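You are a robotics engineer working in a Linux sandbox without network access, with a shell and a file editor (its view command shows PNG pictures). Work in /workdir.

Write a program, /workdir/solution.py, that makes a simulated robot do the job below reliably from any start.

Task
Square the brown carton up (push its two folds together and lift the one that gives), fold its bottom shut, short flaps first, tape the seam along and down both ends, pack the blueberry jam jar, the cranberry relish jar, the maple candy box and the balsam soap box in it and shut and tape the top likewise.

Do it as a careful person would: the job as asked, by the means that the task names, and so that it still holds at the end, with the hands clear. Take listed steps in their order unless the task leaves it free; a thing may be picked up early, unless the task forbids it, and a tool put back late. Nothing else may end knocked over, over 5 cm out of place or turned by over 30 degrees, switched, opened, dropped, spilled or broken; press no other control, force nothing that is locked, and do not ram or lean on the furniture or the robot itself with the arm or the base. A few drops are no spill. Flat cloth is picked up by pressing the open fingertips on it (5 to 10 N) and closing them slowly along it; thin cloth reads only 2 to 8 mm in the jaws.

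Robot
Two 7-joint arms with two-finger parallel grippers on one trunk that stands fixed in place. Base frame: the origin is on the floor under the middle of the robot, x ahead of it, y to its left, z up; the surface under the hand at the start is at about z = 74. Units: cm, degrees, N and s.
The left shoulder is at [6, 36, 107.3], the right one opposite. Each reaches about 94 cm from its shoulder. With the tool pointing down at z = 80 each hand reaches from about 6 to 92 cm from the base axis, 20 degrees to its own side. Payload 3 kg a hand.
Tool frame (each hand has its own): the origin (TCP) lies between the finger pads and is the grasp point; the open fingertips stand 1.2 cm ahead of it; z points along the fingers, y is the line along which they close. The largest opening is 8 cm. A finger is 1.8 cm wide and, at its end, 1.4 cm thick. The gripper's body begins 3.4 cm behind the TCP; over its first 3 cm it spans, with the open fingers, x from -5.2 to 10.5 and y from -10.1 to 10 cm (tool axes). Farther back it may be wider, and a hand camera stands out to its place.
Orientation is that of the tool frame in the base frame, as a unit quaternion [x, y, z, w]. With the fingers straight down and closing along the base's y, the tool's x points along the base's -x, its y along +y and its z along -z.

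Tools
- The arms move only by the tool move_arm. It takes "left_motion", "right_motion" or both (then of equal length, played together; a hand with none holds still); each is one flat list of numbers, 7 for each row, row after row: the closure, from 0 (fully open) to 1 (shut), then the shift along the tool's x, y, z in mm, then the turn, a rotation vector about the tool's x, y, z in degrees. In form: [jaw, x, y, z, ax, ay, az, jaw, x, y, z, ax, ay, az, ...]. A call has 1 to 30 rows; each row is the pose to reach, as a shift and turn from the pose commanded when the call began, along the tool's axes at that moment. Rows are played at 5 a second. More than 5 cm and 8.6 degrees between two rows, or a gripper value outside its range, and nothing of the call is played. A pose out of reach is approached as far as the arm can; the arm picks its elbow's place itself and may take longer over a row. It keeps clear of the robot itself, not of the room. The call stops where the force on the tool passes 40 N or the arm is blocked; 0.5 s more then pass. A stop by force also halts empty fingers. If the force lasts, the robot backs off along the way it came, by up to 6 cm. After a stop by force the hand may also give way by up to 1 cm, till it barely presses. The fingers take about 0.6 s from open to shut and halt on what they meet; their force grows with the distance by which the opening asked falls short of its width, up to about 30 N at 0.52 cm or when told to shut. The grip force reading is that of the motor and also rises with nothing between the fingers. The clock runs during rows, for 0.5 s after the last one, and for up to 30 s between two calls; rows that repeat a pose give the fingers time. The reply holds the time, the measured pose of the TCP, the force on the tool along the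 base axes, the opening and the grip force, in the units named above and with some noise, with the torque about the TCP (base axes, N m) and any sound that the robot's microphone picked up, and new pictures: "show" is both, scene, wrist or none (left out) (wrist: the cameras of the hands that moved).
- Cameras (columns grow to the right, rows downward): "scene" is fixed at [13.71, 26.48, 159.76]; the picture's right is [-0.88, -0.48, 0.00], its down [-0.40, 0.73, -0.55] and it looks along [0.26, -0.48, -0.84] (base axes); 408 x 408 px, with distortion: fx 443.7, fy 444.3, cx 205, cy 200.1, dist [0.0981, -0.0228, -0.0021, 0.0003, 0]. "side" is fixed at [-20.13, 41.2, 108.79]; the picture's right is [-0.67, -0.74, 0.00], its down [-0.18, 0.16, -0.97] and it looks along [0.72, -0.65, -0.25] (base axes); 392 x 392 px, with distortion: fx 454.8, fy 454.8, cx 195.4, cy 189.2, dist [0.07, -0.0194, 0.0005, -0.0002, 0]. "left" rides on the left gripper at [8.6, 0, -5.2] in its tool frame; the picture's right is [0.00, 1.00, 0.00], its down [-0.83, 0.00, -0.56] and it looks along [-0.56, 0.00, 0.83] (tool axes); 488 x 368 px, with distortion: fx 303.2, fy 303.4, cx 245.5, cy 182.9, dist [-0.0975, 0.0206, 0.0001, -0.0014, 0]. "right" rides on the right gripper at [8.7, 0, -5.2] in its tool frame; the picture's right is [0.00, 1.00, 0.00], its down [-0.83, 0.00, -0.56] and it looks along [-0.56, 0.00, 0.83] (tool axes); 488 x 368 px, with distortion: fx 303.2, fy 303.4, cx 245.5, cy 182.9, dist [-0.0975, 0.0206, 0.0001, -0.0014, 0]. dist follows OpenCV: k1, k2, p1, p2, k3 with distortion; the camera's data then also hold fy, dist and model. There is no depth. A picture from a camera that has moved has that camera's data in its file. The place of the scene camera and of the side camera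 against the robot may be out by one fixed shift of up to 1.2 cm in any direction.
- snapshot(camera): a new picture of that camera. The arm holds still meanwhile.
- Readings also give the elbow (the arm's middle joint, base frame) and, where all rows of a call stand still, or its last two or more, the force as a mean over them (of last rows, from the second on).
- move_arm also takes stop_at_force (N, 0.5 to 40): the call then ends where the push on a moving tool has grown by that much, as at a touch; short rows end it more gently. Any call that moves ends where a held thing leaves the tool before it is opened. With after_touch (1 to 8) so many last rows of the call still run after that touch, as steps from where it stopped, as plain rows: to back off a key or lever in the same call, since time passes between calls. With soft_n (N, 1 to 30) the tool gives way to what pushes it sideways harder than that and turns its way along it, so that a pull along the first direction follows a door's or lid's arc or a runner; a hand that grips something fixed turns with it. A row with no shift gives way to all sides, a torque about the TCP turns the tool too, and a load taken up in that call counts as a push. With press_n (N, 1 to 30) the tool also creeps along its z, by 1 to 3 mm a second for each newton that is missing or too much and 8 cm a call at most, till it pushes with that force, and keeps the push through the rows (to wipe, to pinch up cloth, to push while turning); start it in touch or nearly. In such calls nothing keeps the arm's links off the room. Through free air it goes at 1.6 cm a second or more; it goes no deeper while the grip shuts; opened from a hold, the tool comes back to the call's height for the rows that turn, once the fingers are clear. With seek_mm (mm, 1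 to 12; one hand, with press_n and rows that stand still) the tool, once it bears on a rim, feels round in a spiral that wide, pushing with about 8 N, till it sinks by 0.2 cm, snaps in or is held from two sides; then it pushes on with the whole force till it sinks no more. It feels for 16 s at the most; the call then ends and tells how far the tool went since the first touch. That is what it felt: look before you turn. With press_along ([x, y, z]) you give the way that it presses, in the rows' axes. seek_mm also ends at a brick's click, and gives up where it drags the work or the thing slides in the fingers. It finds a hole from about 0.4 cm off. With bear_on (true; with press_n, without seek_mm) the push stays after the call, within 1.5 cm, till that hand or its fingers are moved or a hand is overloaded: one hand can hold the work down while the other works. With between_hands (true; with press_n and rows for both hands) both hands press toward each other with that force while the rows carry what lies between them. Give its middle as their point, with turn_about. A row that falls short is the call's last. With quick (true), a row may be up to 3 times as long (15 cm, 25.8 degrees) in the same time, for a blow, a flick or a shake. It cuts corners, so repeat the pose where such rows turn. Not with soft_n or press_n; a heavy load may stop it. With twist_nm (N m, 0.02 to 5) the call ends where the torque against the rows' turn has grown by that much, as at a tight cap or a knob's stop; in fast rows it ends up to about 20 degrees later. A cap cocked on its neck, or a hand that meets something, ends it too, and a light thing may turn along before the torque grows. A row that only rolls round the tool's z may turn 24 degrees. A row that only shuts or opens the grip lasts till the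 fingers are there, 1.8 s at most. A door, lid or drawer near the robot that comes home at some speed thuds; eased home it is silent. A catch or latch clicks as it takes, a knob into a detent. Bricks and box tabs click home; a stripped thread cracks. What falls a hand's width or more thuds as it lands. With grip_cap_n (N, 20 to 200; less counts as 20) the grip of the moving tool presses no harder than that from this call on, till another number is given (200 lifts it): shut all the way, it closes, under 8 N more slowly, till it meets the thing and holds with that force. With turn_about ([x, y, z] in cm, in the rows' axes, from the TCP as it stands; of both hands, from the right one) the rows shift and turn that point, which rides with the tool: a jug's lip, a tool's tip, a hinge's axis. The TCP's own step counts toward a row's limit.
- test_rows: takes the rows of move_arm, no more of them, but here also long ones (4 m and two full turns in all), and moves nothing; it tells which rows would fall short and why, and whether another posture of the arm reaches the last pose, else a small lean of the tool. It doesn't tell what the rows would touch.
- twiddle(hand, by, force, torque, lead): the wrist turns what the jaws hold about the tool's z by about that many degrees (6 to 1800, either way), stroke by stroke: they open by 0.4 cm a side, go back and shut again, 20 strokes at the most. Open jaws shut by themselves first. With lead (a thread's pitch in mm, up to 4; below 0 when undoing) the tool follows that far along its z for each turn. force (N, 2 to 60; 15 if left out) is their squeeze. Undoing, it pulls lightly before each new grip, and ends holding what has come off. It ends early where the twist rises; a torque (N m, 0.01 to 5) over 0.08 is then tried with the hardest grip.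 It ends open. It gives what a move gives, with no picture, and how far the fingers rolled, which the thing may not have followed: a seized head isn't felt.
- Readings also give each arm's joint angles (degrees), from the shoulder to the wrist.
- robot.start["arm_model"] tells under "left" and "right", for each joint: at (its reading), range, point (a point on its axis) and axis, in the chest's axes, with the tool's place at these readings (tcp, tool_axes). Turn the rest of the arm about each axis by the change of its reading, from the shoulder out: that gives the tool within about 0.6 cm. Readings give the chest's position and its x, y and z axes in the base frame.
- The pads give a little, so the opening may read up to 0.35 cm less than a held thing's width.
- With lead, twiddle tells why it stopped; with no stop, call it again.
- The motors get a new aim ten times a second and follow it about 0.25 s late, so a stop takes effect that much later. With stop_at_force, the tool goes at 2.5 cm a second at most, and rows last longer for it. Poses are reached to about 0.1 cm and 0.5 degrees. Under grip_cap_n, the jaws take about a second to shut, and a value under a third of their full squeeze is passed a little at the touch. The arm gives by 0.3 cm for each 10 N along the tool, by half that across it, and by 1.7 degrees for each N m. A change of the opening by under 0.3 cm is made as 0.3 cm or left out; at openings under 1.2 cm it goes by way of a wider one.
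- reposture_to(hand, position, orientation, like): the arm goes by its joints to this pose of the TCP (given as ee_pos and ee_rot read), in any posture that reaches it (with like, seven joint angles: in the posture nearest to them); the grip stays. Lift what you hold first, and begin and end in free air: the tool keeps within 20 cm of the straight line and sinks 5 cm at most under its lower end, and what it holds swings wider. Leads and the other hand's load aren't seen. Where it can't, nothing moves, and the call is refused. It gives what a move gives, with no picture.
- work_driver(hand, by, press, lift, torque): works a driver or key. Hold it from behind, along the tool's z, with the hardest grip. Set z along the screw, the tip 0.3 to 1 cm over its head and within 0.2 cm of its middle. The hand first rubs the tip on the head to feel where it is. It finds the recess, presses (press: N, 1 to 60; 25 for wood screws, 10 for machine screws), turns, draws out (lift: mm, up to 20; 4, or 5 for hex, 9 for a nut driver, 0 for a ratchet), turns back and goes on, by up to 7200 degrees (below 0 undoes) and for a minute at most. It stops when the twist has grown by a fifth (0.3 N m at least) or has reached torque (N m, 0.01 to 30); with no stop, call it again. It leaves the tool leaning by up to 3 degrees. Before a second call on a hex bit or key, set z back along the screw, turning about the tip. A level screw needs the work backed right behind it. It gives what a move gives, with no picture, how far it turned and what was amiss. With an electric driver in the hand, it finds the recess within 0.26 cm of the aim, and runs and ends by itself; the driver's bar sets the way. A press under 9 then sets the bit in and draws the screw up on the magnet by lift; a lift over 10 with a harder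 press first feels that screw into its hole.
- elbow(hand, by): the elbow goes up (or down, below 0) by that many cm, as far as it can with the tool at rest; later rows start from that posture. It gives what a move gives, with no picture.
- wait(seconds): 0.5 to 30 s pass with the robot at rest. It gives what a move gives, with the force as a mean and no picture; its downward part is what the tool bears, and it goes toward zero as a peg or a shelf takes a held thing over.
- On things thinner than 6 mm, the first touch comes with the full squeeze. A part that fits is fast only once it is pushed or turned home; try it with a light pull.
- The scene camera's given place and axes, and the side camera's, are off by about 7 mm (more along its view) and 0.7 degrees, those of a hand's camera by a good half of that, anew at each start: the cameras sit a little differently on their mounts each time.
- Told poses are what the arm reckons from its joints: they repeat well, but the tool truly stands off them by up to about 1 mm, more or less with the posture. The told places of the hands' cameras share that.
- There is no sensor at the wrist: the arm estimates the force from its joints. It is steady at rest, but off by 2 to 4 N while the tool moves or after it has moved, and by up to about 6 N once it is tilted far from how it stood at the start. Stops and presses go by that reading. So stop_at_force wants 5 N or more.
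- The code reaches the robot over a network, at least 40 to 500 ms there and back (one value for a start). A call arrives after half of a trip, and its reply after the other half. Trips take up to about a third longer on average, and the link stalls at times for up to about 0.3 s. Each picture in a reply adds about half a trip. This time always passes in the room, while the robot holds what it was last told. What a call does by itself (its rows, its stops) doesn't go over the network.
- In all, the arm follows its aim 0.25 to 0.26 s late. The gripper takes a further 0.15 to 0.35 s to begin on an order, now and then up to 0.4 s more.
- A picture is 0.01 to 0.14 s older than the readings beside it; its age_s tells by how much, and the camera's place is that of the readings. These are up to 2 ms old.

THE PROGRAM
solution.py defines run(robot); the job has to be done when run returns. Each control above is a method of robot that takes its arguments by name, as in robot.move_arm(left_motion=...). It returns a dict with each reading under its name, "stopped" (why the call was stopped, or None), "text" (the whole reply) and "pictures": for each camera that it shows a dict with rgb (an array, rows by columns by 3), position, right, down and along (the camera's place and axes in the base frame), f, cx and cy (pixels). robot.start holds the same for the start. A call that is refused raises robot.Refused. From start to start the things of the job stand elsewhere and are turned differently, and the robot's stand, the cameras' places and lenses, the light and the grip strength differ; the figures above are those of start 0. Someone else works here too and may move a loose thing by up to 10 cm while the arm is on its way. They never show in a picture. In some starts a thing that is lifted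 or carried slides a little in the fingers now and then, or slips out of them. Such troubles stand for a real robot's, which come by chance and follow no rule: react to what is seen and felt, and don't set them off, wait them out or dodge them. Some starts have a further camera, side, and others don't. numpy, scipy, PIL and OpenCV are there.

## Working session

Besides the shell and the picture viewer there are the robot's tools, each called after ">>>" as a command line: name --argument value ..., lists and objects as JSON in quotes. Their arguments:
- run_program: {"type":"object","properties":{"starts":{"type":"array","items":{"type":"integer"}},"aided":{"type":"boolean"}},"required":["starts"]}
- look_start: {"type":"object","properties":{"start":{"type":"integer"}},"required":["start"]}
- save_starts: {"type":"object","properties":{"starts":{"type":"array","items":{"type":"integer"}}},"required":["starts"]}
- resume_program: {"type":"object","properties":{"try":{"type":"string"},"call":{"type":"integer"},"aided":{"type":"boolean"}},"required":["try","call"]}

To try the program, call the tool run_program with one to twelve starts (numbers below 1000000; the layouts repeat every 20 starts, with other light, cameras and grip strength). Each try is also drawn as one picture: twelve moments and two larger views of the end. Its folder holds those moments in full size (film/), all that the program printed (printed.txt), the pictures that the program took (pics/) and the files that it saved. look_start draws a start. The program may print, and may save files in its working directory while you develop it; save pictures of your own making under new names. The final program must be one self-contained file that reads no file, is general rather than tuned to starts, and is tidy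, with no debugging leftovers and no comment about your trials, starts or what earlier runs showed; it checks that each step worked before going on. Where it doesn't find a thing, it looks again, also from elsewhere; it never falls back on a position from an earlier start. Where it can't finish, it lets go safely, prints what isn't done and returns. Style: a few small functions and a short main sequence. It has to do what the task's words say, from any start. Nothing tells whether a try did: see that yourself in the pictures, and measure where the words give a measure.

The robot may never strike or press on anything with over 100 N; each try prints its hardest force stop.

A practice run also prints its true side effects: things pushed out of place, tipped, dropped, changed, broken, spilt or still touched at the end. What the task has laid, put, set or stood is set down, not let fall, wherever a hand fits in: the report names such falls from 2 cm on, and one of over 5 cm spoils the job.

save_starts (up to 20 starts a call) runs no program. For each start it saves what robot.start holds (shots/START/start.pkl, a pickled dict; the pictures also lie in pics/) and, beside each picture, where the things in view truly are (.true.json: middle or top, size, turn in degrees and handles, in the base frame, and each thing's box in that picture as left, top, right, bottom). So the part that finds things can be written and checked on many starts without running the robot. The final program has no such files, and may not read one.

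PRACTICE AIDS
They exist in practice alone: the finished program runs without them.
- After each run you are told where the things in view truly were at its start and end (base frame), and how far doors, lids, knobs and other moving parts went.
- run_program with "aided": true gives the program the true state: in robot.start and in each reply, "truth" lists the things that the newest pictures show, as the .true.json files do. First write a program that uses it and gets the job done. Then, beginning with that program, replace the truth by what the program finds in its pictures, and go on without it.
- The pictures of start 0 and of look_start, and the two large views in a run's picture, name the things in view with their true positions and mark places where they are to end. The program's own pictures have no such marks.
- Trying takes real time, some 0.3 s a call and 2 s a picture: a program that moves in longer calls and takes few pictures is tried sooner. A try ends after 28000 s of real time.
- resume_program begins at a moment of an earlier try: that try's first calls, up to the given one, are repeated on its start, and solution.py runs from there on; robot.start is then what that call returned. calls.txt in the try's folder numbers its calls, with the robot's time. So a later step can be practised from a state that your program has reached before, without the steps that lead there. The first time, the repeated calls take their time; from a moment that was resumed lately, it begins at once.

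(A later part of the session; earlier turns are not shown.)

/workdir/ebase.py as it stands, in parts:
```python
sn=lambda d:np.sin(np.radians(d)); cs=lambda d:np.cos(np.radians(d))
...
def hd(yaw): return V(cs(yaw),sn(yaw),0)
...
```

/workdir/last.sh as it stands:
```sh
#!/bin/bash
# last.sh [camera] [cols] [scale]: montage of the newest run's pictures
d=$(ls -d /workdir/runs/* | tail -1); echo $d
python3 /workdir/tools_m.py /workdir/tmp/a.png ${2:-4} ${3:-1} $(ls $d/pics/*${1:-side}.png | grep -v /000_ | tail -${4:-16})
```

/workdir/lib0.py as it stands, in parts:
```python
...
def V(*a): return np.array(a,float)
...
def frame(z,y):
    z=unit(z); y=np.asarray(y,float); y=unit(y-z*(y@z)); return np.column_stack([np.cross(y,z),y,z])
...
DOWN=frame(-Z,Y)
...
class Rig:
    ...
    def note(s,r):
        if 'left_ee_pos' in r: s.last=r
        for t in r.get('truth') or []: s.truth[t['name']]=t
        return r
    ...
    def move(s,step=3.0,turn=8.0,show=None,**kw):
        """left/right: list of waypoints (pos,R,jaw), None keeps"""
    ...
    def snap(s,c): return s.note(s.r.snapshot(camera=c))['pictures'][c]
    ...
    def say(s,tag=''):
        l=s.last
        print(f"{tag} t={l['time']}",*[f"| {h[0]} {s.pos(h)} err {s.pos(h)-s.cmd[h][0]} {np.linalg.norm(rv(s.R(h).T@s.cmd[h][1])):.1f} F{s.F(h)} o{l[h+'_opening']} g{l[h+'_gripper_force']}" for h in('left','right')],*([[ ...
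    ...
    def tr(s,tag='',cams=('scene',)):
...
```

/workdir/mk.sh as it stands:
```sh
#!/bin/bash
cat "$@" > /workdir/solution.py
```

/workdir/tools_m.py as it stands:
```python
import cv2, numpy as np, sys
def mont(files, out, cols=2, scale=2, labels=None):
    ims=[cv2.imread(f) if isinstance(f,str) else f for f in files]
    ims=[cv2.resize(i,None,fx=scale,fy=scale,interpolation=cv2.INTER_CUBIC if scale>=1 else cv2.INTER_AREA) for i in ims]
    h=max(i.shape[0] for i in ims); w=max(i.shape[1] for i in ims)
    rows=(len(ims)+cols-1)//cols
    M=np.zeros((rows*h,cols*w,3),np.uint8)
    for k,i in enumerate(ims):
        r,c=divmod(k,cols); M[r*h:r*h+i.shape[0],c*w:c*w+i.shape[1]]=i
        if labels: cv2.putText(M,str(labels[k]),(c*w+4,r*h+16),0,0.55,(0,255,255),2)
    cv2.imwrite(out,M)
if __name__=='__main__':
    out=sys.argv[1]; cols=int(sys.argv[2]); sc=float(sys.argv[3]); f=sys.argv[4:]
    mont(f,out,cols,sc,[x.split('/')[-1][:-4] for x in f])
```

```bash
cd /workdir && head -12 runs/020_start14/printed.txt | cut -c1-260; ./last.sh side 4 0.8
```

```text
 babo=0 bato=0 bawa=106 frbo=0 lebo=-0 leto=0 lewa=74 ribo=-0 rito=-0 riwa=74 ([38.2, -19.4, 87.1], -85.0, 90) ([45.9, -18.8, 92.1], -85.0)
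[-0.2  -0.98  0.  ]
 t=71.9 | l [ 44.98  -9.82 106.35] err [0. 0. 0.] 0.0 F[ 0.7 -0.6  0.1] o3.23 g0.1 | r [ 39.99 -45.01 105.02] err [-0.01  0.01  0.  ] 0.0 F[-0.7  0.  -1.2] o6.91 g0.0 [33, 10, 18, 107, -4, 63, 41] [0, -35, -14, 154, -9, 60, -7]
 t=74.8 | l [44.81 -9.82 98.26] err [-0.09 -0.02 -0.04] 0.3 F[-2.8 -0.3  0.4] o3.23 g0.1 | r [ 46.55 -32.01  98.35] err [-0.05 -0.01  0.05] 0.2 F[-0.8 -1.  -0.3] o3.19 g0.0 [33, 15, 18, 113, -6, 52, 42] [6, -17, -1, 151, 0, 46, 17]
 t=77.2 | l [44.86 -9.78 98.25] err [-0.04  0.02 -0.05] 0.1 F[-0.9  0.6  0. ] o0.33 g24.6 | r [ 46.57 -32.03  98.34] err [-0.03 -0.03  0.04] 0.3 F[-0.5 -2.3 -1.2] o0.33 g24.9 [33, 15, 18, 113, -6, 52, 42] [6, -17, -1, 151, 0, 46, 17]
pinched babo=0 bawa=106 frbo=0 frto=0 lebo=0 leto=0 lewa=74 ribo=0 rito=-0 riwa=74 ([38.2, -19.5, 87.1], -85.0, 90) ([45.8, -18.8, 92.1], -85.0)
90 t=79.0 | l [44.91 -8.84 98.53] err [-0.09 -0.01 -0.07] 0.4 F[-1.8 -0.8 -0.2] o0.33 g25.0 | r [ 44.99 -31.16  98.52] err [-0.01  0.01 -0.08] 0.4 F[-0.7 -2.2 -3.2] o0.33 g24.9 [34, 14, 16, 115, -5, 52, 52] [8, -20, -1, 154, -1, 46, 8]
90 babo=0 bawa=91 frbo=0 frto=0 lebo=0 leto=0 lewa=89 ribo=0 rito=-0 riwa=89 ([37.3, -20.0, 87.4], -89.0, 90) ([45.0, -20.0, 92.4], -89.0)
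98 t=80.7 | l [44.88 -8.83 98.56] err [-0.1   0.   -0.04] 0.3 F[-2.  -1.5  0.3] o0.33 g25.1 | r [ 45.04 -31.19  98.57] err [ 0.02 -0.02 -0.03] 0.2 F[ 0.  -1.9 -3.3] o0.33 g24.9 [34, 14, 16, 115, -5, 52, 60] [10, -20, -3, 153, -1, 46, 0]
98 babo=0 bato=0 bawa=83 frbo=0 lebo=-0 leto=0 lewa=97 ribo=0 rito=-0 riwa=97 ([37.4, -21.0, 87.4], -89.0, 90) ([45.0, -21.0, 92.4], -89.0)
90 t=82.2 | l [44.96 -8.83 98.56] err [-0.04  0.   -0.04] 0.3 F[-2.5 -1.6  0.1] o0.33 g25.6 | r [ 44.95 -31.22  98.59] err [-0.05 -0.05 -0.01] 0.3 F[-0.6 -0.9 -3.2] o0.33 g25.0 [34, 14, 16, 115, -5, 52, 52] [8, -20, -2, 154, -1, 46, 8]
90 babo=0 bawa=90 frbo=0 frto=0 lebo=-0 leto=0 lewa=90 ribo=-0 rito=-0 riwa=90 ([37.3, -20.0, 87.4], -90.0, 90) ([45.0, -20.0, 92.4], -90.0)
/workdir/runs/020_start14
```

View /workdir/tmp/a.png

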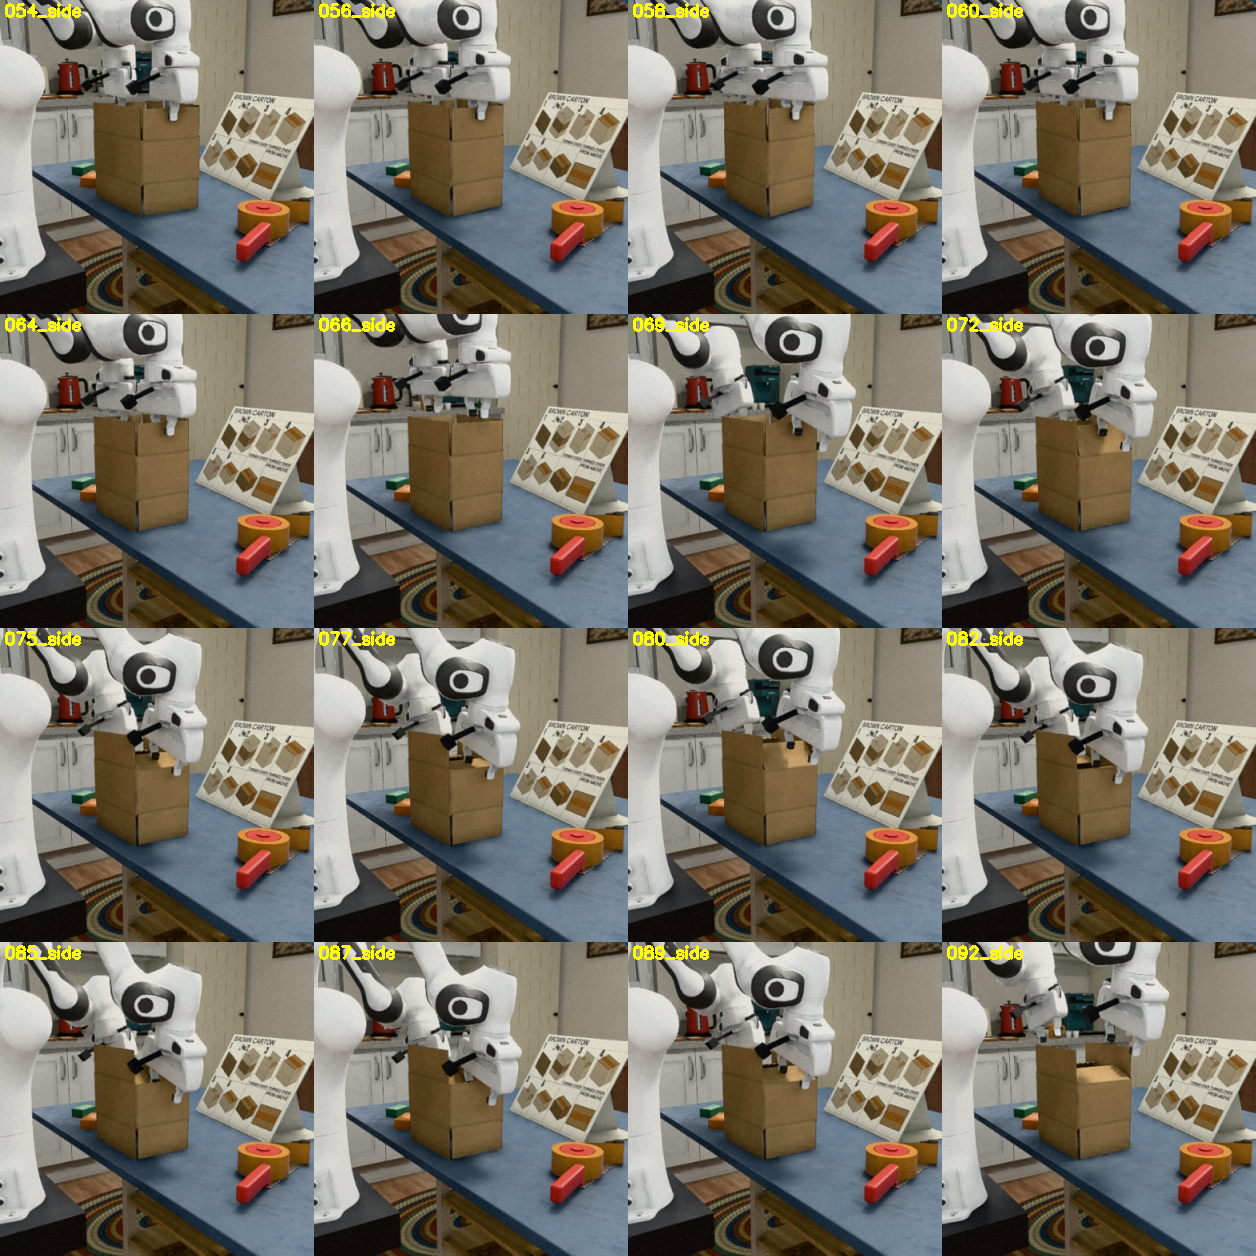

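```bash
cd /workdir
tail -3 runs/020_start14/calls.txt
cat > e10.py <<'EOF'
def run(robot):
    g=Rig(robot); g.joints=False
    c=V(45,-19.95,92.65); N={'left':X,'right':-X}; LE={'left':30,'right':40}
    def push(h,al,r,gap=0):
        n=N[h]; lean=LE[h]; hinge=c-n*7.5
        R=frame(-Z*cs(lean)+n*sn(lean),Y); s=np.sign(R[:,0]@n)
        p=hinge+r*(Z*cs(al)+n*sn(al))+(0.35+gap)*(Z*sn(al)-n*cs(al))
        y=0.9 if al<90-lean else -0.9
        return (p-R@V(s*y,0,1.2),R,0)
    pre={h:push(h,0,5.5,1.5) for h in H}
    g.move(**{h:[(g.cmd[h][0]+Z*4,)] for h in H})
    g.move(left=[(V(30,-5,108),pre['left'][1])],right=[(V(58,-32,108),pre['right'][1])]); g.say()
    g.move(**{h:[(pre[h][0]+Z*7,pre[h][1],0),pre[h]] for h in H}); g.joints=True; g.say(); g.joints=False; g.tr('pre',('side',))
    for seq in([0,8],[16],[24],[35],[48],[61,75],[85,91,91]):
        r=g.move(**{h:[push(h,a,5.5 if a<60 else 4.5) for a in seq] for h in H},step=0.8); g.say(seq[-1]); g.tr(seq[-1],('side',))
        if r['stopped']: return
    g.move(**{h:[push(h,a,5.5 if a<60 else 4.5) for a in(75,61,48,35,25)] for h in H},step=0.8); g.tr('back',('side',))
    g.move(**{h:[(g.cmd[h][0]-N[h]*4+Z*6,)] for h in H}); g.tr('free',('side',))
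EOF
./mk.sh lib0.py ebase.py e10.py
```

```text
71 111.8 s move_arm
72 112.1 s snapshot
73 112.5 s snapshot
```

>>> resume_program --try "runs/020_start14" --call 73 --aided true

```text
start 14: the program ran to its end; ended at 126 s after 12 calls; force stops 1, the hardest at 50 N; side effects: gift carton back bottom is still touched; gift carton front bottom is still touched; picture: runs/021_start14/film.png
truly, at the start (base frame, cm): brown carton middle [47.6, -17.6, 74.2], turned -94.0 degrees; blueberry jam jar middle [63.4, 6.1, 76.8], turned 159.0 degrees; brown carton inside top [42.7, -17.3, 81.8], turned -94.0 degrees; cranberry relish jar middle [64.2, 14.7, 76.8], turned -90.0 degrees; maple candy box middle [42.0, 3.3, 75.5], turned -137.0 degrees; balsam soap box middle [44.9, 17.2, 75.5], turned -153.0 degrees; brown carton back wall middle [46.5, -32.6, 75.1], turned to 178.0 degrees (shut 90.0, open 0.0); brown carton back bottom flap middle [37.1, -31.9, 75.1], turned to 0.0 degrees (shut 90.0, open 0.0); brown carton right wall middle [46.2, -36.1, 74.4], turned to 2.0 degrees (shut 90.0, open 0.0); brown carton back top flap middle [55.8, -33.3, 75.1], turned to 0.0 degrees (shut 90.0, open 0.0); brown carton right bottom flap middle [37.2, -35.4, 74.4], turned to -0.0 degrees (shut 90.0, open 0.0); brown carton left wall middle [47.9, -14.1, 74.8], turned to 2.0 degrees (shut 90.0, open 0.0); brown carton front bottom flap middle [38.3, -16.9, 74.2], turned to 0.0 degrees (shut 90.0, open 0.0); brown carton left bottom flap middle [38.9, -13.4, 74.8], turned to 0.0 degrees (shut 90.0, open 0.0); brown carton right top flap middle [55.2, -36.8, 74.4], turned to -0.0 degrees (shut 90.0, open 0.0); brown carton front top flap middle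 [57.0, -18.3, 74.2], turned to 0.0 degrees (shut 90.0, open 0.0)
truly, at the end (base frame, cm): brown carton middle [37.0, -20.1, 87.1], turned -91.0 degrees; blueberry jam jar middle [63.4, 6.1, 76.8], turned 159.0 degrees; brown carton inside top [44.7, -20.2, 92.1], turned -91.0 degrees; cranberry relish jar middle [64.2, 14.7, 76.8], turned -90.0 degrees; maple candy box middle [42.0, 3.3, 75.5], turned -137.0 degrees; balsam soap box middle [44.9, 17.2, 75.5], turned -153.0 degrees; brown carton front bottom flap middle [37.5, -20.1, 96.5], turned to 7.2 degrees (shut 90.0, open 0.0); brown carton back bottom flap middle [51.9, -20.3, 96.5], turned to 7.4 degrees (shut 90.0, open 0.0); brown carton back wall middle [52.4, -20.3, 87.1], turned to 90.1 degrees (shut 90.0, open 0.0); brown carton right bottom flap middle [44.6, -27.8, 93.7], turned to 69.6 degrees (shut 90.0, open 0.0); brown carton left bottom flap middle [44.8, -12.6, 93.7], turned to 68.8 degrees (shut 90.0, open 0.0); brown carton right wall middle [44.6, -31.4, 87.1], turned to 89.9 degrees (shut 90.0, open 0.0); brown carton left wall middle [44.8, -9.0, 87.1], turned to 89.9 degrees (shut 90.0, open 0.0); brown carton front top flap middle [37.1, -20.1, 77.8], turned to 1.9 degrees (shut 90.0, open 0.0); brown carton back top flap middle [52.4, -20.3, 77.8], turned to -0.3 degrees (shut 90.0, open 0.0); brown carton right top flap middle [44.5, -31.4, 78.2], turned to -0.0 degrees (shut 90.0, open 0.0)
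truly, parts that move: brown carton back wall turns from 90 (shut) to 0 (open) degrees: 178 at the start, 82.3 to 178 on the way, 90.1 at the end; brown carton back bottom flap turns from 90 (shut) to 0 (open) degrees: 0 at the start, 0 to 7.8 on the way, 7.4 at the end; brown carton right wall turns from 90 (shut) to 0 (open) degrees: 2 at the start, 2 to 97.7 on the way, 89.9 at the end; brown carton back top flap turns from 90 (shut) to 0 (open) degrees: 0 at the start, -0.3 to 0.8 on the way, -0.3 at the end; brown carton right bottom flap turns from 90 (shut) to 0 (open) degrees: -0 at the start, -0 to 127.4 on the way, 69.6 at the end; brown carton left wall turns from 90 (shut) to 0 (open) degrees: 2 at the start, 2 to 97.7 on the way, 89.9 at the end; brown carton front bottom flap turns from 90 (shut) to 0 (open) degrees: 0 at the start, 0 to 7.8 on the way, 7.2 at the end; brown carton left bottom flap turns from 90 (shut) to 0 (open) degrees: 0 at the start, -0.1 to 126 on the way, 68.8 at the end
 t=115.7 | l [ 29.93  -4.89 108.16] err [-0.07  0.11  0.16] 0.2 F[-0.4  0.6  0.4] o8.01 g0.1 | r [ 57.99 -31.99 108.07] err [-0.01  0.01  0.07] 0.5 F[-0.5 -3.1 -2. ] o8.01 g0.0
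 t=119.1 | l [ 34.16 -19.91  98.81] err [-0.11  0.04  0.07] 0.4 F[-1.3 -1.3 -0.4] o8.01 g0.1 | r [ 55.87 -19.93  98.51] err [0.06 0.02 0.02] 0.4 F[ 0.8 -2.8 -1.7] o8.01 g0.0 [28, 20, 44, 114, -55, 54, 104] [0, 26, 16, 95, 4, 98, 17]
pre babo=0 bato=0 bawa=91 frbo=0 frto=1 lebo=69 leto=0 lewa=89 ribo=70 riwa=89 ([37.3, -19.8, 87.1], -90.0, 90) ([45.0, -19.8, 92.1], -90.0)
8 t=120.9 | l [ 36.27 -19.98  98.82] err [-0.27 -0.03  0.09] 0.5 F[-5.   0.4  0.3] o8.01 g0.1 | r [ 53.69 -20.    98.52] err [ 0.15 -0.05  0.03] 0.5 F[ 2.3 -1.5 -2.8] o8.01 g0.1
8 babo=6 bato=0 bawa=91 frbo=6 frto=1 lebo=69 leto=0 lewa=89 ribo=69 riwa=89 ([37.2, -20.0, 87.2], -90.0, 90) ([44.9, -20.0, 92.1], -90.0)
16 t=122.2 | l [ 36.36 -20.16  98.76] err [-0.94 -0.21  0.14] 0.7 F[-15.7   0.    2.1] o8.01 g0.0 | r [ 53.42 -20.12  98.64] err [ 0.64 -0.17  0.27] 0.8 F[15.6 -2.1 -1.1] o8.01 g0.0
16 babo=8 bato=1 bawa=90 frbo=8 frto=1 lebo=69 leto=0 lewa=90 ribo=70 riwa=90 ([37.2, -20.1, 87.1], -91.0, 90) ([44.8, -20.2, 92.1], -91.0)
24 t=123.6 | l [ 36.29 -20.38  98.71] err [-1.75 -0.43  0.3 ] 1.1 F[-29.3  -1.2   4.4] o8.01 g0.0 | r [ 53.26 -20.21  98.7 ] err [ 1.22 -0.26  0.54] 1.2 F[30.9 -3.7  0.9] o8.01 g0.1
24 babo=8 bato=-0 bawa=90 frbo=8 frto=2 lebo=69 lewa=90 ribo=70 rito=-0 riwa=90 ([37.1, -20.1, 87.1], -91.0, 90) ([44.7, -20.2, 92.1], -91.0)
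STOP stopped in row 2 (right hand): the force on the tool passed its limit at 50 N (the readings are from after the stop); the commanded pose is now the measured one []
35 t=125.2 | l [ 36.14 -20.54  98.61] err [0. 0. 0.] 0.0 F[-4.7 -1.9  0.8] o8.01 g0.1 | r [ 53.29 -20.23  98.71] err [0. 0. 0.] 0.0 F[ 3.1 -2.5 -3.5] o8.01 g0.1
35 babo=7 bato=-0 bawa=90 frbo=7 frto=2 lebo=69 lewa=90 ribo=70 rito=-0 riwa=90 ([37.0, -20.1, 87.1], -91.0, 90) ([44.7, -20.2, 92.1], -91.0)
```

```bash
cd /workdir && cat runs/021_start14/printed.txt | cut -c1-260 | head -14; ./last.sh side 4 0.8
```

```text
 t=115.7 | l [ 29.93  -4.89 108.16] err [-0.07  0.11  0.16] 0.2 F[-0.4  0.6  0.4] o8.01 g0.1 | r [ 57.99 -31.99 108.07] err [-0.01  0.01  0.07] 0.5 F[-0.5 -3.1 -2. ] o8.01 g0.0
 t=119.1 | l [ 34.16 -19.91  98.81] err [-0.11  0.04  0.07] 0.4 F[-1.3 -1.3 -0.4] o8.01 g0.1 | r [ 55.87 -19.93  98.51] err [0.06 0.02 0.02] 0.4 F[ 0.8 -2.8 -1.7] o8.01 g0.0 [28, 20, 44, 114, -55, 54, 104] [0, 26, 16, 95, 4, 98, 17]
pre babo=0 bato=0 bawa=91 frbo=0 frto=1 lebo=69 leto=0 lewa=89 ribo=70 riwa=89 ([37.3, -19.8, 87.1], -90.0, 90) ([45.0, -19.8, 92.1], -90.0)
8 t=120.9 | l [ 36.27 -19.98  98.82] err [-0.27 -0.03  0.09] 0.5 F[-5.   0.4  0.3] o8.01 g0.1 | r [ 53.69 -20.    98.52] err [ 0.15 -0.05  0.03] 0.5 F[ 2.3 -1.5 -2.8] o8.01 g0.1
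8 babo=6 bato=0 bawa=91 frbo=6 frto=1 lebo=69 leto=0 lewa=89 ribo=69 riwa=89 ([37.2, -20.0, 87.2], -90.0, 90) ([44.9, -20.0, 92.1], -90.0)
16 t=122.2 | l [ 36.36 -20.16  98.76] err [-0.94 -0.21  0.14] 0.7 F[-15.7   0.    2.1] o8.01 g0.0 | r [ 53.42 -20.12  98.64] err [ 0.64 -0.17  0.27] 0.8 F[15.6 -2.1 -1.1] o8.01 g0.0
16 babo=8 bato=1 bawa=90 frbo=8 frto=1 lebo=69 leto=0 lewa=90 ribo=70 riwa=90 ([37.2, -20.1, 87.1], -91.0, 90) ([44.8, -20.2, 92.1], -91.0)
24 t=123.6 | l [ 36.29 -20.38  98.71] err [-1.75 -0.43  0.3 ] 1.1 F[-29.3  -1.2   4.4] o8.01 g0.0 | r [ 53.26 -20.21  98.7 ] err [ 1.22 -0.26  0.54] 1.2 F[30.9 -3.7  0.9] o8.01 g0.1
24 babo=8 bato=-0 bawa=90 frbo=8 frto=2 lebo=69 lewa=90 ribo=70 rito=-0 riwa=90 ([37.1, -20.1, 87.1], -91.0, 90) ([44.7, -20.2, 92.1], -91.0)
STOP stopped in row 2 (right hand): the force on the tool passed its limit at 50 N (the readings are from after the stop); the commanded pose is now the measured one []
35 t=125.2 | l [ 36.14 -20.54  98.61] err [0. 0. 0.] 0.0 F[-4.7 -1.9  0.8] o8.01 g0.1 | r [ 53.29 -20.23  98.71] err [0. 0. 0.] 0.0 F[ 3.1 -2.5 -3.5] o8.01 g0.1
35 babo=7 bato=-0 bawa=90 frbo=7 frto=2 lebo=69 lewa=90 ribo=70 rito=-0 riwa=90 ([37.0, -20.1, 87.1], -91.0, 90) ([44.7, -20.2, 92.1], -91.0)
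/workdir/runs/021_start14
```

View /workdir/tmp/a.png

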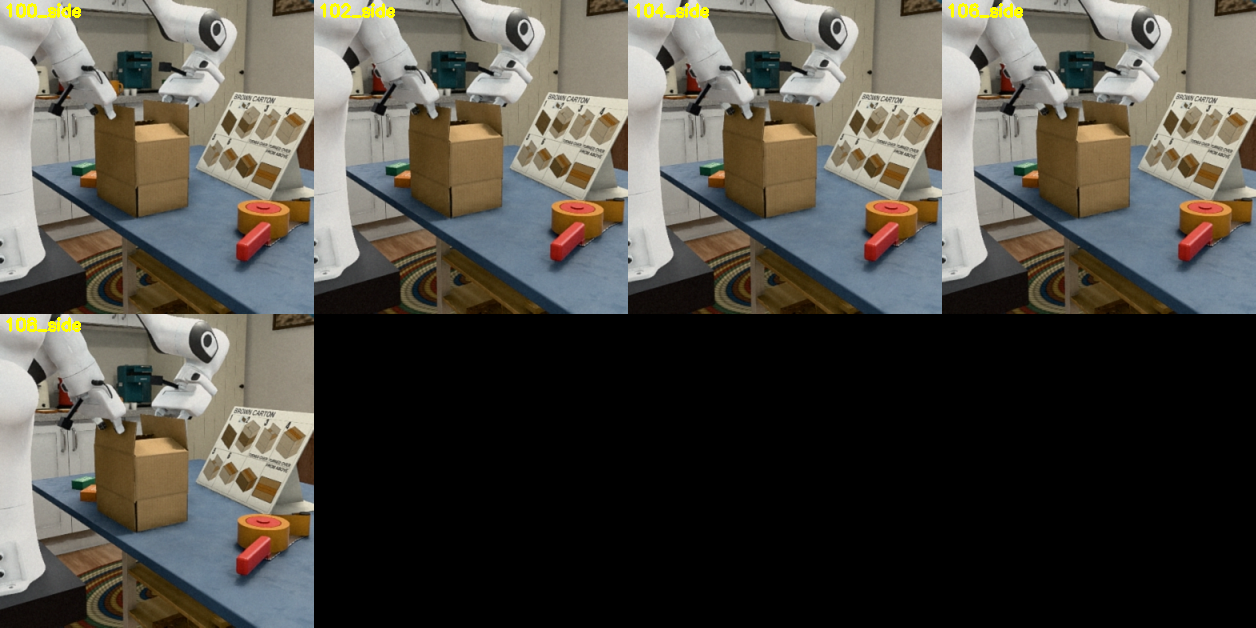

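```bash
cd /workdir
cat > e11.py <<'EOF'
def run(robot):
    g=Rig(robot); g.joints=False
    c=V(45,-19.95,0); u=hd(-90)
    def push(h,al,lean=12,r=3.6,gap=0):
        n=-SG[h]*u; hinge=c-n*11+Z*92.3
        R=frame(-Z*cs(lean)+n*sn(lean),Y); s=np.sign(R[:,1]@n)
        p=hinge+r*(Z*cs(al)+n*sn(al))+(0.35+gap)*(Z*sn(al)-n*cs(al))
        return (p-R@V(0,s*4,1.2),R,0)
    def go(seq,tag,**kw):
        r=g.move(**{h:[push(h,a) for a in seq] for h in H},step=0.8,**kw); g.say(tag); g.tr(tag,('side',)); return r
    g.move(**{h:[(push(h,60)[0]+Z*3,*push(h,60)[1:])] for h in H})
    go([60,75,90,105,120,130,140,140],140)
    go([147,147],147); go([154,154],154)
    go([140,120,105,90,75,60],'back')
    go([75,90,105,120,130,140,147],147); g.note(robot.wait(seconds=20)); g.say()
    go([140,120,105,90,75,60],'back')
    go([75,90,105,120,130,140,147,130,110,90,110,130,147,130,110,90,110,130,147,130,110,90,75,60],'cycles')
    g.note(robot.wait(seconds=20)); g.tr('later',('side',))
EOF
./mk.sh lib0.py ebase.py e11.py
```

```text
(no output)
```

>>> resume_program --try "runs/020_start14" --call 73 --aided true

```text
start 14: the program ran to its end; ended at 185 s after 19 calls; force stops 0; side effects: none; picture: runs/022_start14/film.png
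truly, at the start (base frame, cm): brown carton middle [47.6, -17.6, 74.2], turned -94.0 degrees; blueberry jam jar middle [63.4, 6.1, 76.8], turned 159.0 degrees; brown carton inside top [42.7, -17.3, 81.8], turned -94.0 degrees; cranberry relish jar middle [64.2, 14.7, 76.8], turned -90.0 degrees; maple candy box middle [42.0, 3.3, 75.5], turned -137.0 degrees; balsam soap box middle [44.9, 17.2, 75.5], turned -153.0 degrees; brown carton back wall middle [46.5, -32.6, 75.1], turned to 178.0 degrees (shut 90.0, open 0.0); brown carton back bottom flap middle [37.1, -31.9, 75.1], turned to 0.0 degrees (shut 90.0, open 0.0); brown carton right wall middle [46.2, -36.1, 74.4], turned to 2.0 degrees (shut 90.0, open 0.0); brown carton back top flap middle [55.8, -33.3, 75.1], turned to 0.0 degrees (shut 90.0, open 0.0); brown carton right bottom flap middle [37.2, -35.4, 74.4], turned to -0.0 degrees (shut 90.0, open 0.0); brown carton left wall middle [47.9, -14.1, 74.8], turned to 2.0 degrees (shut 90.0, open 0.0); brown carton front bottom flap middle [38.3, -16.9, 74.2], turned to 0.0 degrees (shut 90.0, open 0.0); brown carton left bottom flap middle [38.9, -13.4, 74.8], turned to 0.0 degrees (shut 90.0, open 0.0); brown carton right top flap middle [55.2, -36.8, 74.4], turned to -0.0 degrees (shut 90.0, open 0.0); brown carton front top flap middle [57.0, -18.3, 74.2], turned to 0.0 degrees (shut 90.0, open 0.0)
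truly, at the end (base frame, cm): brown carton middle [37.3, -19.7, 87.1], turned -89.0 degrees; blueberry jam jar middle [63.4, 6.1, 76.8], turned 159.0 degrees; brown carton inside top [45.0, -19.7, 92.1], turned -89.0 degrees; cranberry relish jar middle [64.2, 14.7, 76.8], turned -90.0 degrees; maple candy box middle [42.0, 3.3, 75.5], turned -137.0 degrees; balsam soap box middle [44.9, 17.2, 75.5], turned -153.0 degrees; brown carton left bottom flap middle [44.8, -12.6, 92.8], turned to 82.9 degrees (shut 90.0, open 0.0); brown carton right bottom flap middle [45.2, -27.4, 92.7], turned to 83.7 degrees (shut 90.0, open 0.0); brown carton right wall middle [45.1, -31.1, 87.1], turned to 87.6 degrees (shut 90.0, open 0.0); brown carton left wall middle [44.9, -8.8, 87.1], turned to 87.6 degrees (shut 90.0, open 0.0); brown carton front bottom flap middle [37.3, -19.7, 96.5], turned to 0.2 degrees (shut 90.0, open 0.0); brown carton back bottom flap middle [52.7, -20.2, 96.5], turned to 0.0 degrees (shut 90.0, open 0.0); brown carton back wall middle [52.7, -20.2, 87.1], turned to 92.4 degrees (shut 90.0, open 0.0); brown carton right top flap middle [45.1, -31.1, 78.2], turned to -0.0 degrees (shut 90.0, open 0.0); brown carton left top flap middle [44.9, -8.8, 78.2], turned to 0.0 degrees (shut 90.0, open 0.0); brown carton back top flap middle [52.6, -20.2, 77.8], turned to 0.7 degrees (shut 90.0, open 0.0)
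truly, parts that move: brown carton back wall turns from 90 (shut) to 0 (open) degrees: 178 at the start, 91 to 178 on the way, 92.4 at the end; brown carton back bottom flap turns from 90 (shut) to 0 (open) degrees: 0 at the start, 0 to 0 on the way, 0 at the end; brown carton right wall turns from 90 (shut) to 0 (open) degrees: 2 at the start, 2 to 89 on the way, 87.6 at the end; brown carton back top flap turns from 90 (shut) to 0 (open) degrees: 0 at the start, 0 to 0.7 on the way, 0.7 at the end; brown carton right bottom flap turns from 90 (shut) to 0 (open) degrees: -0 at the start, -0 to 147.4 on the way, 83.7 at the end; brown carton left wall turns from 90 (shut) to 0 (open) degrees: 2 at the start, 2 to 89 on the way, 87.6 at the end; brown carton front bottom flap turns from 90 (shut) to 0 (open) degrees: 0 at the start, 0 to 0.2 on the way, 0.2 at the end; brown carton left bottom flap turns from 90 (shut) to 0 (open) degrees: 0 at the start, 0 to 146.4 on the way, 82.9 at the end
9] 0.4 F[-1.  -3.9  2.5] o8.01 g0.1 | r [ 45.01 -32.45  90.21] err [0.01 0.08 0.1 ] 0.2 F[-0.7  1.8  0.4] o8.01 g0.0
140 babo=0 bawa=91 frbo=0 frto=1 lebo=131 leto=0 lewa=89 ribo=133 rito=-0 riwa=89 ([37.3, -19.8, 87.1], -90.0, 90) ([45.0, -19.8, 92.1], -90.0)
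147 t=119.2 | l [44.88 -7.19 89.94] err [-0.12 -0.15  0.13] 0.5 F[-0.8 -4.   3. ] o8.01 g0.0 | r [ 44.99 -32.76  89.88] err [-0.01  0.1   0.07] 0.3 F[1.1 0.9 1.2] o8.01 g0.0
147 babo=0 bawa=92 frbo=0 frto=1 lebo=138 leto=0 lewa=88 ribo=141 rito=-0 riwa=88 ([37.3, -19.8, 87.1], -90.0, 90) ([44.9, -19.8, 92.1], -90.0)
154 t=120.8 | l [44.85 -6.81 89.65] err [-0.15 -0.13  0.09] 0.6 F[-1.  -4.8  0.4] o8.01 g0.1 | r [ 44.94 -33.13  89.6 ] err [-0.06  0.09  0.04] 0.3 F[-0.4  0.6  0.2] o8.01 g0.1
154 babo=0 bawa=91 frbo=0 frto=1 lebo=146 leto=0 lewa=89 ribo=147 rito=-0 riwa=89 ([37.2, -19.8, 87.1], -90.0, 90) ([44.9, -19.8, 92.1], -90.0)
back t=124.4 | l [44.97 -7.71 94.76] err [-0.03  0.02  0.01] 0.4 F[-1.7 -0.8  0.4] o8.01 g0.0 | r [ 44.99 -32.16  94.76] err [-0.01  0.01  0.01] 0.2 F[-2.2 -0.7 -2. ] o8.01 g0.0
back babo=0 bawa=92 frbo=0 frto=1 lebo=83 leto=0 lewa=88 ribo=84 rito=-0 riwa=88 ([37.3, -19.8, 87.1], -90.0, 90) ([45.0, -19.8, 92.1], -90.0)
147 t=127.8 | l [44.9  -7.15 89.92] err [-0.1  -0.11  0.11] 0.5 F[-3.8 -2.7  3. ] o8.01 g0.1 | r [ 44.97 -32.81  89.9 ] err [-0.03  0.05  0.09] 0.3 F[0.3 2.4 0.8] o8.01 g0.0
147 babo=0 bawa=92 frbo=0 frto=1 lebo=140 leto=0 lewa=88 ribo=141 rito=-0 riwa=88 ([37.3, -19.8, 87.1], -90.0, 90) ([45.0, -19.8, 92.1], -90.0)
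 t=149.1 | l [44.91 -7.15 89.92] err [-0.09 -0.11  0.11] 0.5 F[-3.8 -2.5  2.5] o8.01 g0.0 | r [ 44.97 -32.81  89.9 ] err [-0.03  0.05  0.09] 0.3 F[0.4 2.3 0.6] o8.01 g0.1
back t=152.0 | l [44.98 -7.69 94.82] err [-0.02  0.04  0.07] 0.4 F[-2.2 -0.8  1.1] o8.01 g0.1 | r [ 44.95 -32.18  94.77] err [-0.05 -0.01  0.02] 0.2 F[-0.3 -1.1 -3.1] o8.01 g0.1
back babo=0 bawa=92 frbo=0 frto=1 lebo=83 leto=0 lewa=88 ribo=84 rito=-0 riwa=88 ([37.3, -19.8, 87.1], -90.0, 90) ([45.0, -19.7, 92.1], -90.0)
cycles t=163.0 | l [44.97 -7.75 94.75] err [-0.03 -0.02  0.  ] 0.4 F[-2.5 -1.4  0.1] o8.01 g0.1 | r [ 45.04 -32.13  94.74] err [ 0.04  0.04 -0.01] 0.2 F[-0.2 -0.4 -2.4] o8.01 g0.1
cycles babo=0 bato=1 bawa=92 frbo=0 lebo=83 leto=0 lewa=88 ribo=84 rito=-0 riwa=88 ([37.3, -19.7, 87.1], -89.0, 90) ([45.0, -19.7, 92.1], -89.0)
later babo=0 bato=1 bawa=92 frbo=0 lebo=83 leto=0 lewa=88 ribo=84 rito=-0 riwa=88 ([37.3, -19.7, 87.1], -89.0, 90) ([45.0, -19.7, 92.1], -89.0)
```

```bash
cd /workdir
tail -2 runs/022_start14/calls.txt
cat > e12.py <<'EOF'
def run(robot):
    g=Rig(robot); g.joints=False
    c=V(45,-19.95,0); u=hd(-90)
    def push(h,al,lean=12,r=3.6,gap=0):
        n=-SG[h]*u; hinge=c-n*11+Z*92.3
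        R=frame(-Z*cs(lean)+n*sn(lean),Y); s=np.sign(R[:,1]@n)
        p=hinge+r*(Z*cs(al)+n*sn(al))+(0.35+gap)*(Z*sn(al)-n*cs(al))
        return (p-R@V(0,s*4,1.2),R,0)
    def go(seq,tag,**kw):
        r=g.move(**{h:[push(h,a) for a in seq] for h in H},step=1.0,**kw); g.say(tag); g.tr(tag,('side',)); return r
    go([75,90,105,120,130,140,150,160,168,168],168)
    go([150,130,110,90,75,60],'back')
    g.move(**{h:[(g.cmd[h][0]+SG[h]*u*4+Z*12,)] for h in H})
    c=V(45,-19.95,92.65); N={'left':X,'right':-X}; LE={'left':30,'right':40}
    def push(h,al,r,gap=0):
        n=N[h]; lean=LE[h]; hinge=c-n*7.5
        R=frame(-Z*cs(lean)+n*sn(lean),Y); s=np.sign(R[:,0]@n)
        p=hinge+r*(Z*cs(al)+n*sn(al))+(0.35+gap)*(Z*sn(al)-n*cs(al))
        y=0.9 if al<90-lean else -0.9
        return (p-R@V(s*y,0,1.2),R,0)
    pre={h:push(h,0,5.5,1.5) for h in H}
    g.move(left=[(V(30,-5,108),pre['left'][1])],right=[(V(58,-32,108),pre['right'][1])])
    g.move(**{h:[(pre[h][0]+Z*7,pre[h][1],0),pre[h]] for h in H})
    for seq in([0,8,16,24,35],[48,61,75],[85,91,91]):
        r=g.move(**{h:[push(h,a,5.5 if a<60 else 4.5) for a in seq] for h in H},step=0.8); g.say(seq[-1]); g.tr(seq[-1],('side',))
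        if r['stopped']: return
    g.move(**{h:[push(h,a,5.5 if a<60 else 4.5) for a in(75,61,48,35,25)] for h in H},step=0.8); g.tr('back',('side',))
    g.move(left=[(g.cmd['left'][0]+Z*6,)],right=[(g.cmd['right'][0]+X*3+Z*6,)]); g.move(right=[(V(45,-52,105),DOWN,0)],show='both'); g.tr('free',('side',))
    def hold(z,yaw=50,lean=30,s=4.5):
        a=hd(yaw-90); R=frame(-Z*cs(lean)+hd(yaw)*sn(lean),-a)
        return (c+u*s+Z*(0.35+z)-R@V(0.9,0,1.2),R,0)
    g.move(left=[hold(9),hold(6)]); g.joints=True; g.say()
    for z in(4,2,1,0.3,-0.1,-0.3):
        r=g.move(left=[hold(z)],step=0.7); g.say(z); g.tr(z,('side',))
        if r['stopped']: return
    g.snap('right'); json.dump(g.truth,open('truth.json','w'))
EOF
./mk.sh lib0.py ebase.py e12.py
```

```text
91 184.2 s wait
92 184.4 s snapshot
```

>>> resume_program --try "runs/022_start14" --call 90 --aided true

```text
start 14: the program ran to its end; ended at 207 s after 32 calls; force stops 0; side effects: gift carton back bottom is still touched; gift carton front bottom is still touched; picture: runs/023_start14/film.png
truly, at the start (base frame, cm): brown carton middle [47.6, -17.6, 74.2], turned -94.0 degrees; blueberry jam jar middle [63.4, 6.1, 76.8], turned 159.0 degrees; brown carton inside top [42.7, -17.3, 81.8], turned -94.0 degrees; cranberry relish jar middle [64.2, 14.7, 76.8], turned -90.0 degrees; maple candy box middle [42.0, 3.3, 75.5], turned -137.0 degrees; balsam soap box middle [44.9, 17.2, 75.5], turned -153.0 degrees; brown carton back wall middle [46.5, -32.6, 75.1], turned to 178.0 degrees (shut 90.0, open 0.0); brown carton back bottom flap middle [37.1, -31.9, 75.1], turned to 0.0 degrees (shut 90.0, open 0.0); brown carton right wall middle [46.2, -36.1, 74.4], turned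 to 2.0 degrees (shut 90.0, open 0.0); brown carton back top flap middle [55.8, -33.3, 75.1], turned to 0.0 degrees (shut 90.0, open 0.0); brown carton right bottom flap middle [37.2, -35.4, 74.4], turned to -0.0 degrees (shut 90.0, open 0.0); brown carton left wall middle [47.9, -14.1, 74.8], turned to 2.0 degrees (shut 90.0, open 0.0); brown carton front bottom flap middle [38.3, -16.9, 74.2], turned to 0.0 degrees (shut 90.0, open 0.0); brown carton left bottom flap middle [38.9, -13.4, 74.8], turned to 0.0 degrees (shut 90.0, open 0.0); brown carton right top flap middle [55.2, -36.8, 74.4], turned to -0.0 degrees (shut 90.0, open 0.0); brown carton front top flap middle [57.0, -18.3, 74.2], turned to 0.0 degrees (shut 90.0, open 0.0)
truly, at the end (base frame, cm): brown carton middle [36.8, -19.6, 87.1], turned -90.0 degrees; blueberry jam jar middle [63.4, 6.1, 76.8], turned 159.0 degrees; brown carton inside top [44.5, -19.7, 92.1], turned -90.0 degrees; cranberry relish jar middle [64.2, 14.7, 76.8], turned -90.0 degrees; maple candy box middle [42.0, 3.3, 75.5], turned -137.0 degrees; balsam soap box middle [44.9, 17.2, 75.5], turned -153.0 degrees; brown carton right bottom flap middle [44.6, -27.3, 92.2], turned to 91.2 degrees (shut 90.0, open 0.0); brown carton back bottom flap middle [48.3, -20.3, 93.2], turned to 83.2 degrees (shut 90.0, open 0.0); brown carton front bottom flap middle [40.6, -19.6, 93.0], turned to 85.5 degrees (shut 90.0, open 0.0); brown carton right wall middle [44.4, -31.2, 87.1], turned to 87.5 degrees (shut 90.0, open 0.0); brown carton back wall middle [52.1, -20.3, 87.1], turned to 92.5 degrees (shut 90.0, open 0.0); brown carton left bottom flap middle [44.3, -12.6, 92.3], turned to 89.6 degrees (shut 90.0, open 0.0); brown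 carton left wall middle [44.5, -8.8, 87.1], turned to 87.5 degrees (shut 90.0, open 0.0); brown carton right top flap middle [44.4, -31.2, 78.1], turned to -0.0 degrees (shut 90.0, open 0.0); brown carton back top flap middle [52.1, -20.3, 77.8], turned to -0.1 degrees (shut 90.0, open 0.0); brown carton front top flap middle [37.0, -19.6, 77.8], turned to 3.6 degrees (shut 90.0, open 0.0)
truly, parts that move: brown carton back wall turns from 90 (shut) to 0 (open) degrees: 178 at the start, 91 to 178 on the way, 92.5 at the end; brown carton back bottom flap turns from 90 (shut) to 0 (open) degrees: 0 at the start, 0 to 84.8 on the way, 83.2 at the end; brown carton right wall turns from 90 (shut) to 0 (open) degrees: 2 at the start, 2 to 89 on the way, 87.5 at the end; brown carton back top flap turns from 90 (shut) to 0 (open) degrees: 0 at the start, -1 to 0.7 on the way, -0.1 at the end; brown carton right bottom flap turns from 90 (shut) to 0 (open) degrees: -0 at the start, -0 to 163.4 on the way, 91.2 at the end; brown carton left wall turns from 90 (shut) to 0 (open) degrees: 2 at the start, 2 to 89 on the way, 87.5 at the end; brown carton front bottom flap turns from 90 (shut) to 0 (open) degrees: 0 at the start, 0 to 85.5 on the way, 85.5 at the end; brown carton left bottom flap turns from 90 (shut) to 0 (open) degrees: 0 at the start, 0 to 159.5 on the way, 89.6 at the end
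 0.0 F[ 0.3 -0.2 -0.9] o8.01 g0.1 | r [ 45.   -51.99 104.95] err [ 0.    0.01 -0.05] 0.1 F[-1.8 -2.7 -1.9] o8.01 g0.0 [51, 38, 21, 71, -40, 87, 119] [-19, -20, -4, 144, -2, 57, -21]
4 t=198.6 | l [ 45.15 -24.28  98.6 ] err [0.03 0.03 0.11] 0.4 F[0.2 0.5 2.2] o8.01 g0.0 | r [ 45.   -51.97 104.96] err [ 0.    0.03 -0.04] 0.1 F[-1.9 -2.1 -1.8] o8.01 g0.2 [87, 50, -37, 66, -1, 80, 109] [-19, -20, -4, 144, -2, 57, -21]
4 babo=46 bato=0 bawa=93 frbo=51 frto=2 lebo=90 lewa=87 ribo=91 rito=-0 riwa=87 ([37.0, -19.6, 87.1], -90.0, 90) ([44.7, -19.6, 92.1], -90.0)
2 t=200.3 | l [ 45.16 -24.34  96.74] err [ 0.04 -0.03  0.25] 0.4 F[ 0.7 -1.1  5.6] o8.01 g0.1 | r [ 45.   -51.97 104.96] err [ 0.    0.03 -0.04] 0.1 F[-1.9 -2.1 -1.7] o8.01 g0.0 [87, 51, -36, 68, -1, 78, 109] [-19, -20, -4, 144, -2, 57, -21]
2 babo=60 bato=-0 bawa=93 frbo=65 frto=2 lebo=90 lewa=87 ribo=91 rito=-0 riwa=87 ([36.9, -19.6, 87.1], -90.0, 90) ([44.6, -19.6, 92.1], -90.0)
1 t=202.1 | l [ 45.16 -24.37  95.87] err [ 0.04 -0.06  0.38] 0.4 F[ 2.  -1.   7.1] o8.01 g0.1 | r [ 45.   -51.97 104.96] err [ 0.    0.03 -0.04] 0.1 F[-2.  -2.1 -1.8] o8.01 g0.1 [87, 51, -36, 68, -1, 77, 110] [-19, -20, -4, 144, -2, 57, -21]
1 babo=68 bato=-1 bawa=93 frbo=75 frto=4 lebo=90 lewa=87 ribo=91 rito=-0 riwa=87 ([36.7, -19.6, 87.1], -90.0, 90) ([44.3, -19.6, 92.1], -90.0)
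0.3 t=203.4 | l [ 45.17 -24.38  95.31] err [ 0.05 -0.07  0.52] 0.6 F[-0.1  0.6 10.4] o7.94 g0.1 | r [ 44.99 -51.97 104.96] err [-0.01  0.03 -0.04] 0.1 F[-2.  -2.2 -1.7] o8.01 g0.0 [87, 52, -36, 68, -1, 77, 110] [-19, -20, -4, 144, -2, 57, -21]
0.3 babo=76 bato=-0 bawa=92 frbo=80 frto=4 lebo=90 lewa=88 ribo=91 rito=-0 riwa=88 ([36.7, -19.6, 87.1], -90.0, 90) ([44.4, -19.7, 92.1], -90.0)
-0.1 t=204.8 | l [ 45.14 -24.39  95.  ] err [ 0.02 -0.08  0.61] 0.6 F[-0.3  2.1 11. ] o7.92 g0.0 | r [ 44.99 -51.96 104.97] err [-0.01  0.04 -0.03] 0.1 F[-2.  -2.1 -1.7] o8.01 g0.1 [87, 52, -36, 69, -1, 76, 110] [-19, -20, -4, 144, -2, 57, -21]
-0.1 babo=81 bato=-0 bawa=92 frbo=84 frto=4 lebo=90 lewa=88 ribo=91 rito=-0 riwa=88 ([36.8, -19.6, 87.1], -90.0, 90) ([44.5, -19.7, 92.1], -90.0)
-0.3 t=206.3 | l [ 45.14 -24.4   94.86] err [ 0.02 -0.09  0.67] 0.6 F[-0.6  2.6 10.7] o7.9 g0.0 | r [ 44.99 -51.96 104.97] err [-0.01  0.04 -0.03] 0.1 F[-2.  -2.1 -1.8] o8.01 g0.1 [87, 52, -36, 69, -1, 76, 110] [-19, -20, -4, 144, -2, 57, -21]
-0.3 babo=83 bato=-0 bawa=92 frbo=85 frto=4 lebo=90 lewa=88 ribo=91 rito=-0 riwa=88 ([36.8, -19.6, 87.1], -90.0, 90) ([44.5, -19.7, 92.1], -90.0)
```

```bash
cd /workdir && grep -v ' t=' runs/023_start14/printed.txt | cut -c1-120 | head -8; grep ' t=' runs/023_start14/printed.txt | head -5 | cut -c1-200; ./last.sh side 4 0.7 12
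```

```text
168 babo=0 bawa=92 frbo=0 frto=1 lebo=160 leto=0 lewa=88 ribo=163 rito=-0 riwa=88 ([37.3, -19.8, 87.1], -89.0, 90) ([45.
back babo=0 bawa=92 frbo=0 frto=1 lebo=90 leto=0 lewa=88 ribo=91 rito=-0 riwa=88 ([37.3, -19.8, 87.1], -89.0, 90) ([45.0
35 babo=32 bato=1 bawa=92 frbo=31 frto=1 lebo=90 lewa=88 ribo=91 rito=-0 riwa=88 ([37.3, -19.7, 87.1], -90.0, 90) ([45.0
75 babo=68 bato=0 bawa=92 frbo=72 frto=2 lebo=90 lewa=88 ribo=91 rito=-0 riwa=88 ([37.0, -19.7, 87.1], -90.0, 90) ([44.6
91 babo=85 bato=0 bawa=92 frbo=85 frto=2 lebo=90 lewa=88 ribo=91 rito=-0 riwa=88 ([37.0, -19.7, 87.1], -90.0, 90) ([44.7
back babo=43 bato=0 bawa=93 frbo=44 frto=2 lebo=90 lewa=87 ribo=91 rito=-0 riwa=87 ([37.0, -19.6, 87.1], -90.0, 90) ([44
free babo=43 bawa=93 frbo=44 frto=2 lebo=90 leto=0 lewa=87 ribo=91 rito=-0 riwa=87 ([37.0, -19.6, 87.1], -90.0, 90) ([44
TEXT ['left hand out of reach, approached as far as the arm can: row 7 (row 7: the arm would meet the other arm; short b
168 t=166.2 | l [44.93 -5.95 89.25] err [-0.07 -0.07  0.06] 0.2 F[-1.5 -5.   2.1] o8.01 g0.2 | r [ 45.   -33.97  89.18] err [ 0.    0.05 -0.01] 0.3 F[-0.2  2.  -1.6] o8.01 g0.1
back t=169.3 | l [44.97 -7.69 94.77] err [-0.03  0.04  0.02] 0.3 F[-1.3 -1.   0.2] o8.01 g0.1 | r [ 45.04 -32.24  94.76] err [ 0.04 -0.07  0.01] 0.3 F[-1.6 -0.8 -3.3] o8.01 g0.1
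35 t=178.9 | l [ 38.63 -20.1   98.16] err [-0.36 -0.15  0.21] 0.2 F[-6.8 -1.2  2.7] o8.01 g0.0 | r [ 51.32 -20.01  97.93] err [ 0.23 -0.06  0.23] 0.3 F[ 5.7 -3.6 -0.9] o8.01 g0.1
75 t=181.4 | l [ 41.63 -20.07  95.92] err [-0.31 -0.12  0.28] 0.3 F[-6.5 -0.6  4.7] o7.99 g0.0 | r [ 48.66 -20.06  95.98] err [ 0.33 -0.11  0.33] 0.6 F[ 7.2 -4.1  1.7] o8.01 g0.1
91 t=183.1 | l [ 41.97 -20.07  94.81] err [-0.21 -0.12  0.4 ] 0.2 F[-4.3 -2.4  5.4] o7.99 g0.1 | r [ 48.34 -20.06  94.78] err [ 0.26 -0.11  0.36] 0.5 F[ 3.  -4.6  3.2] o8.01 g0.1
/workdir/runs/023_start14
```

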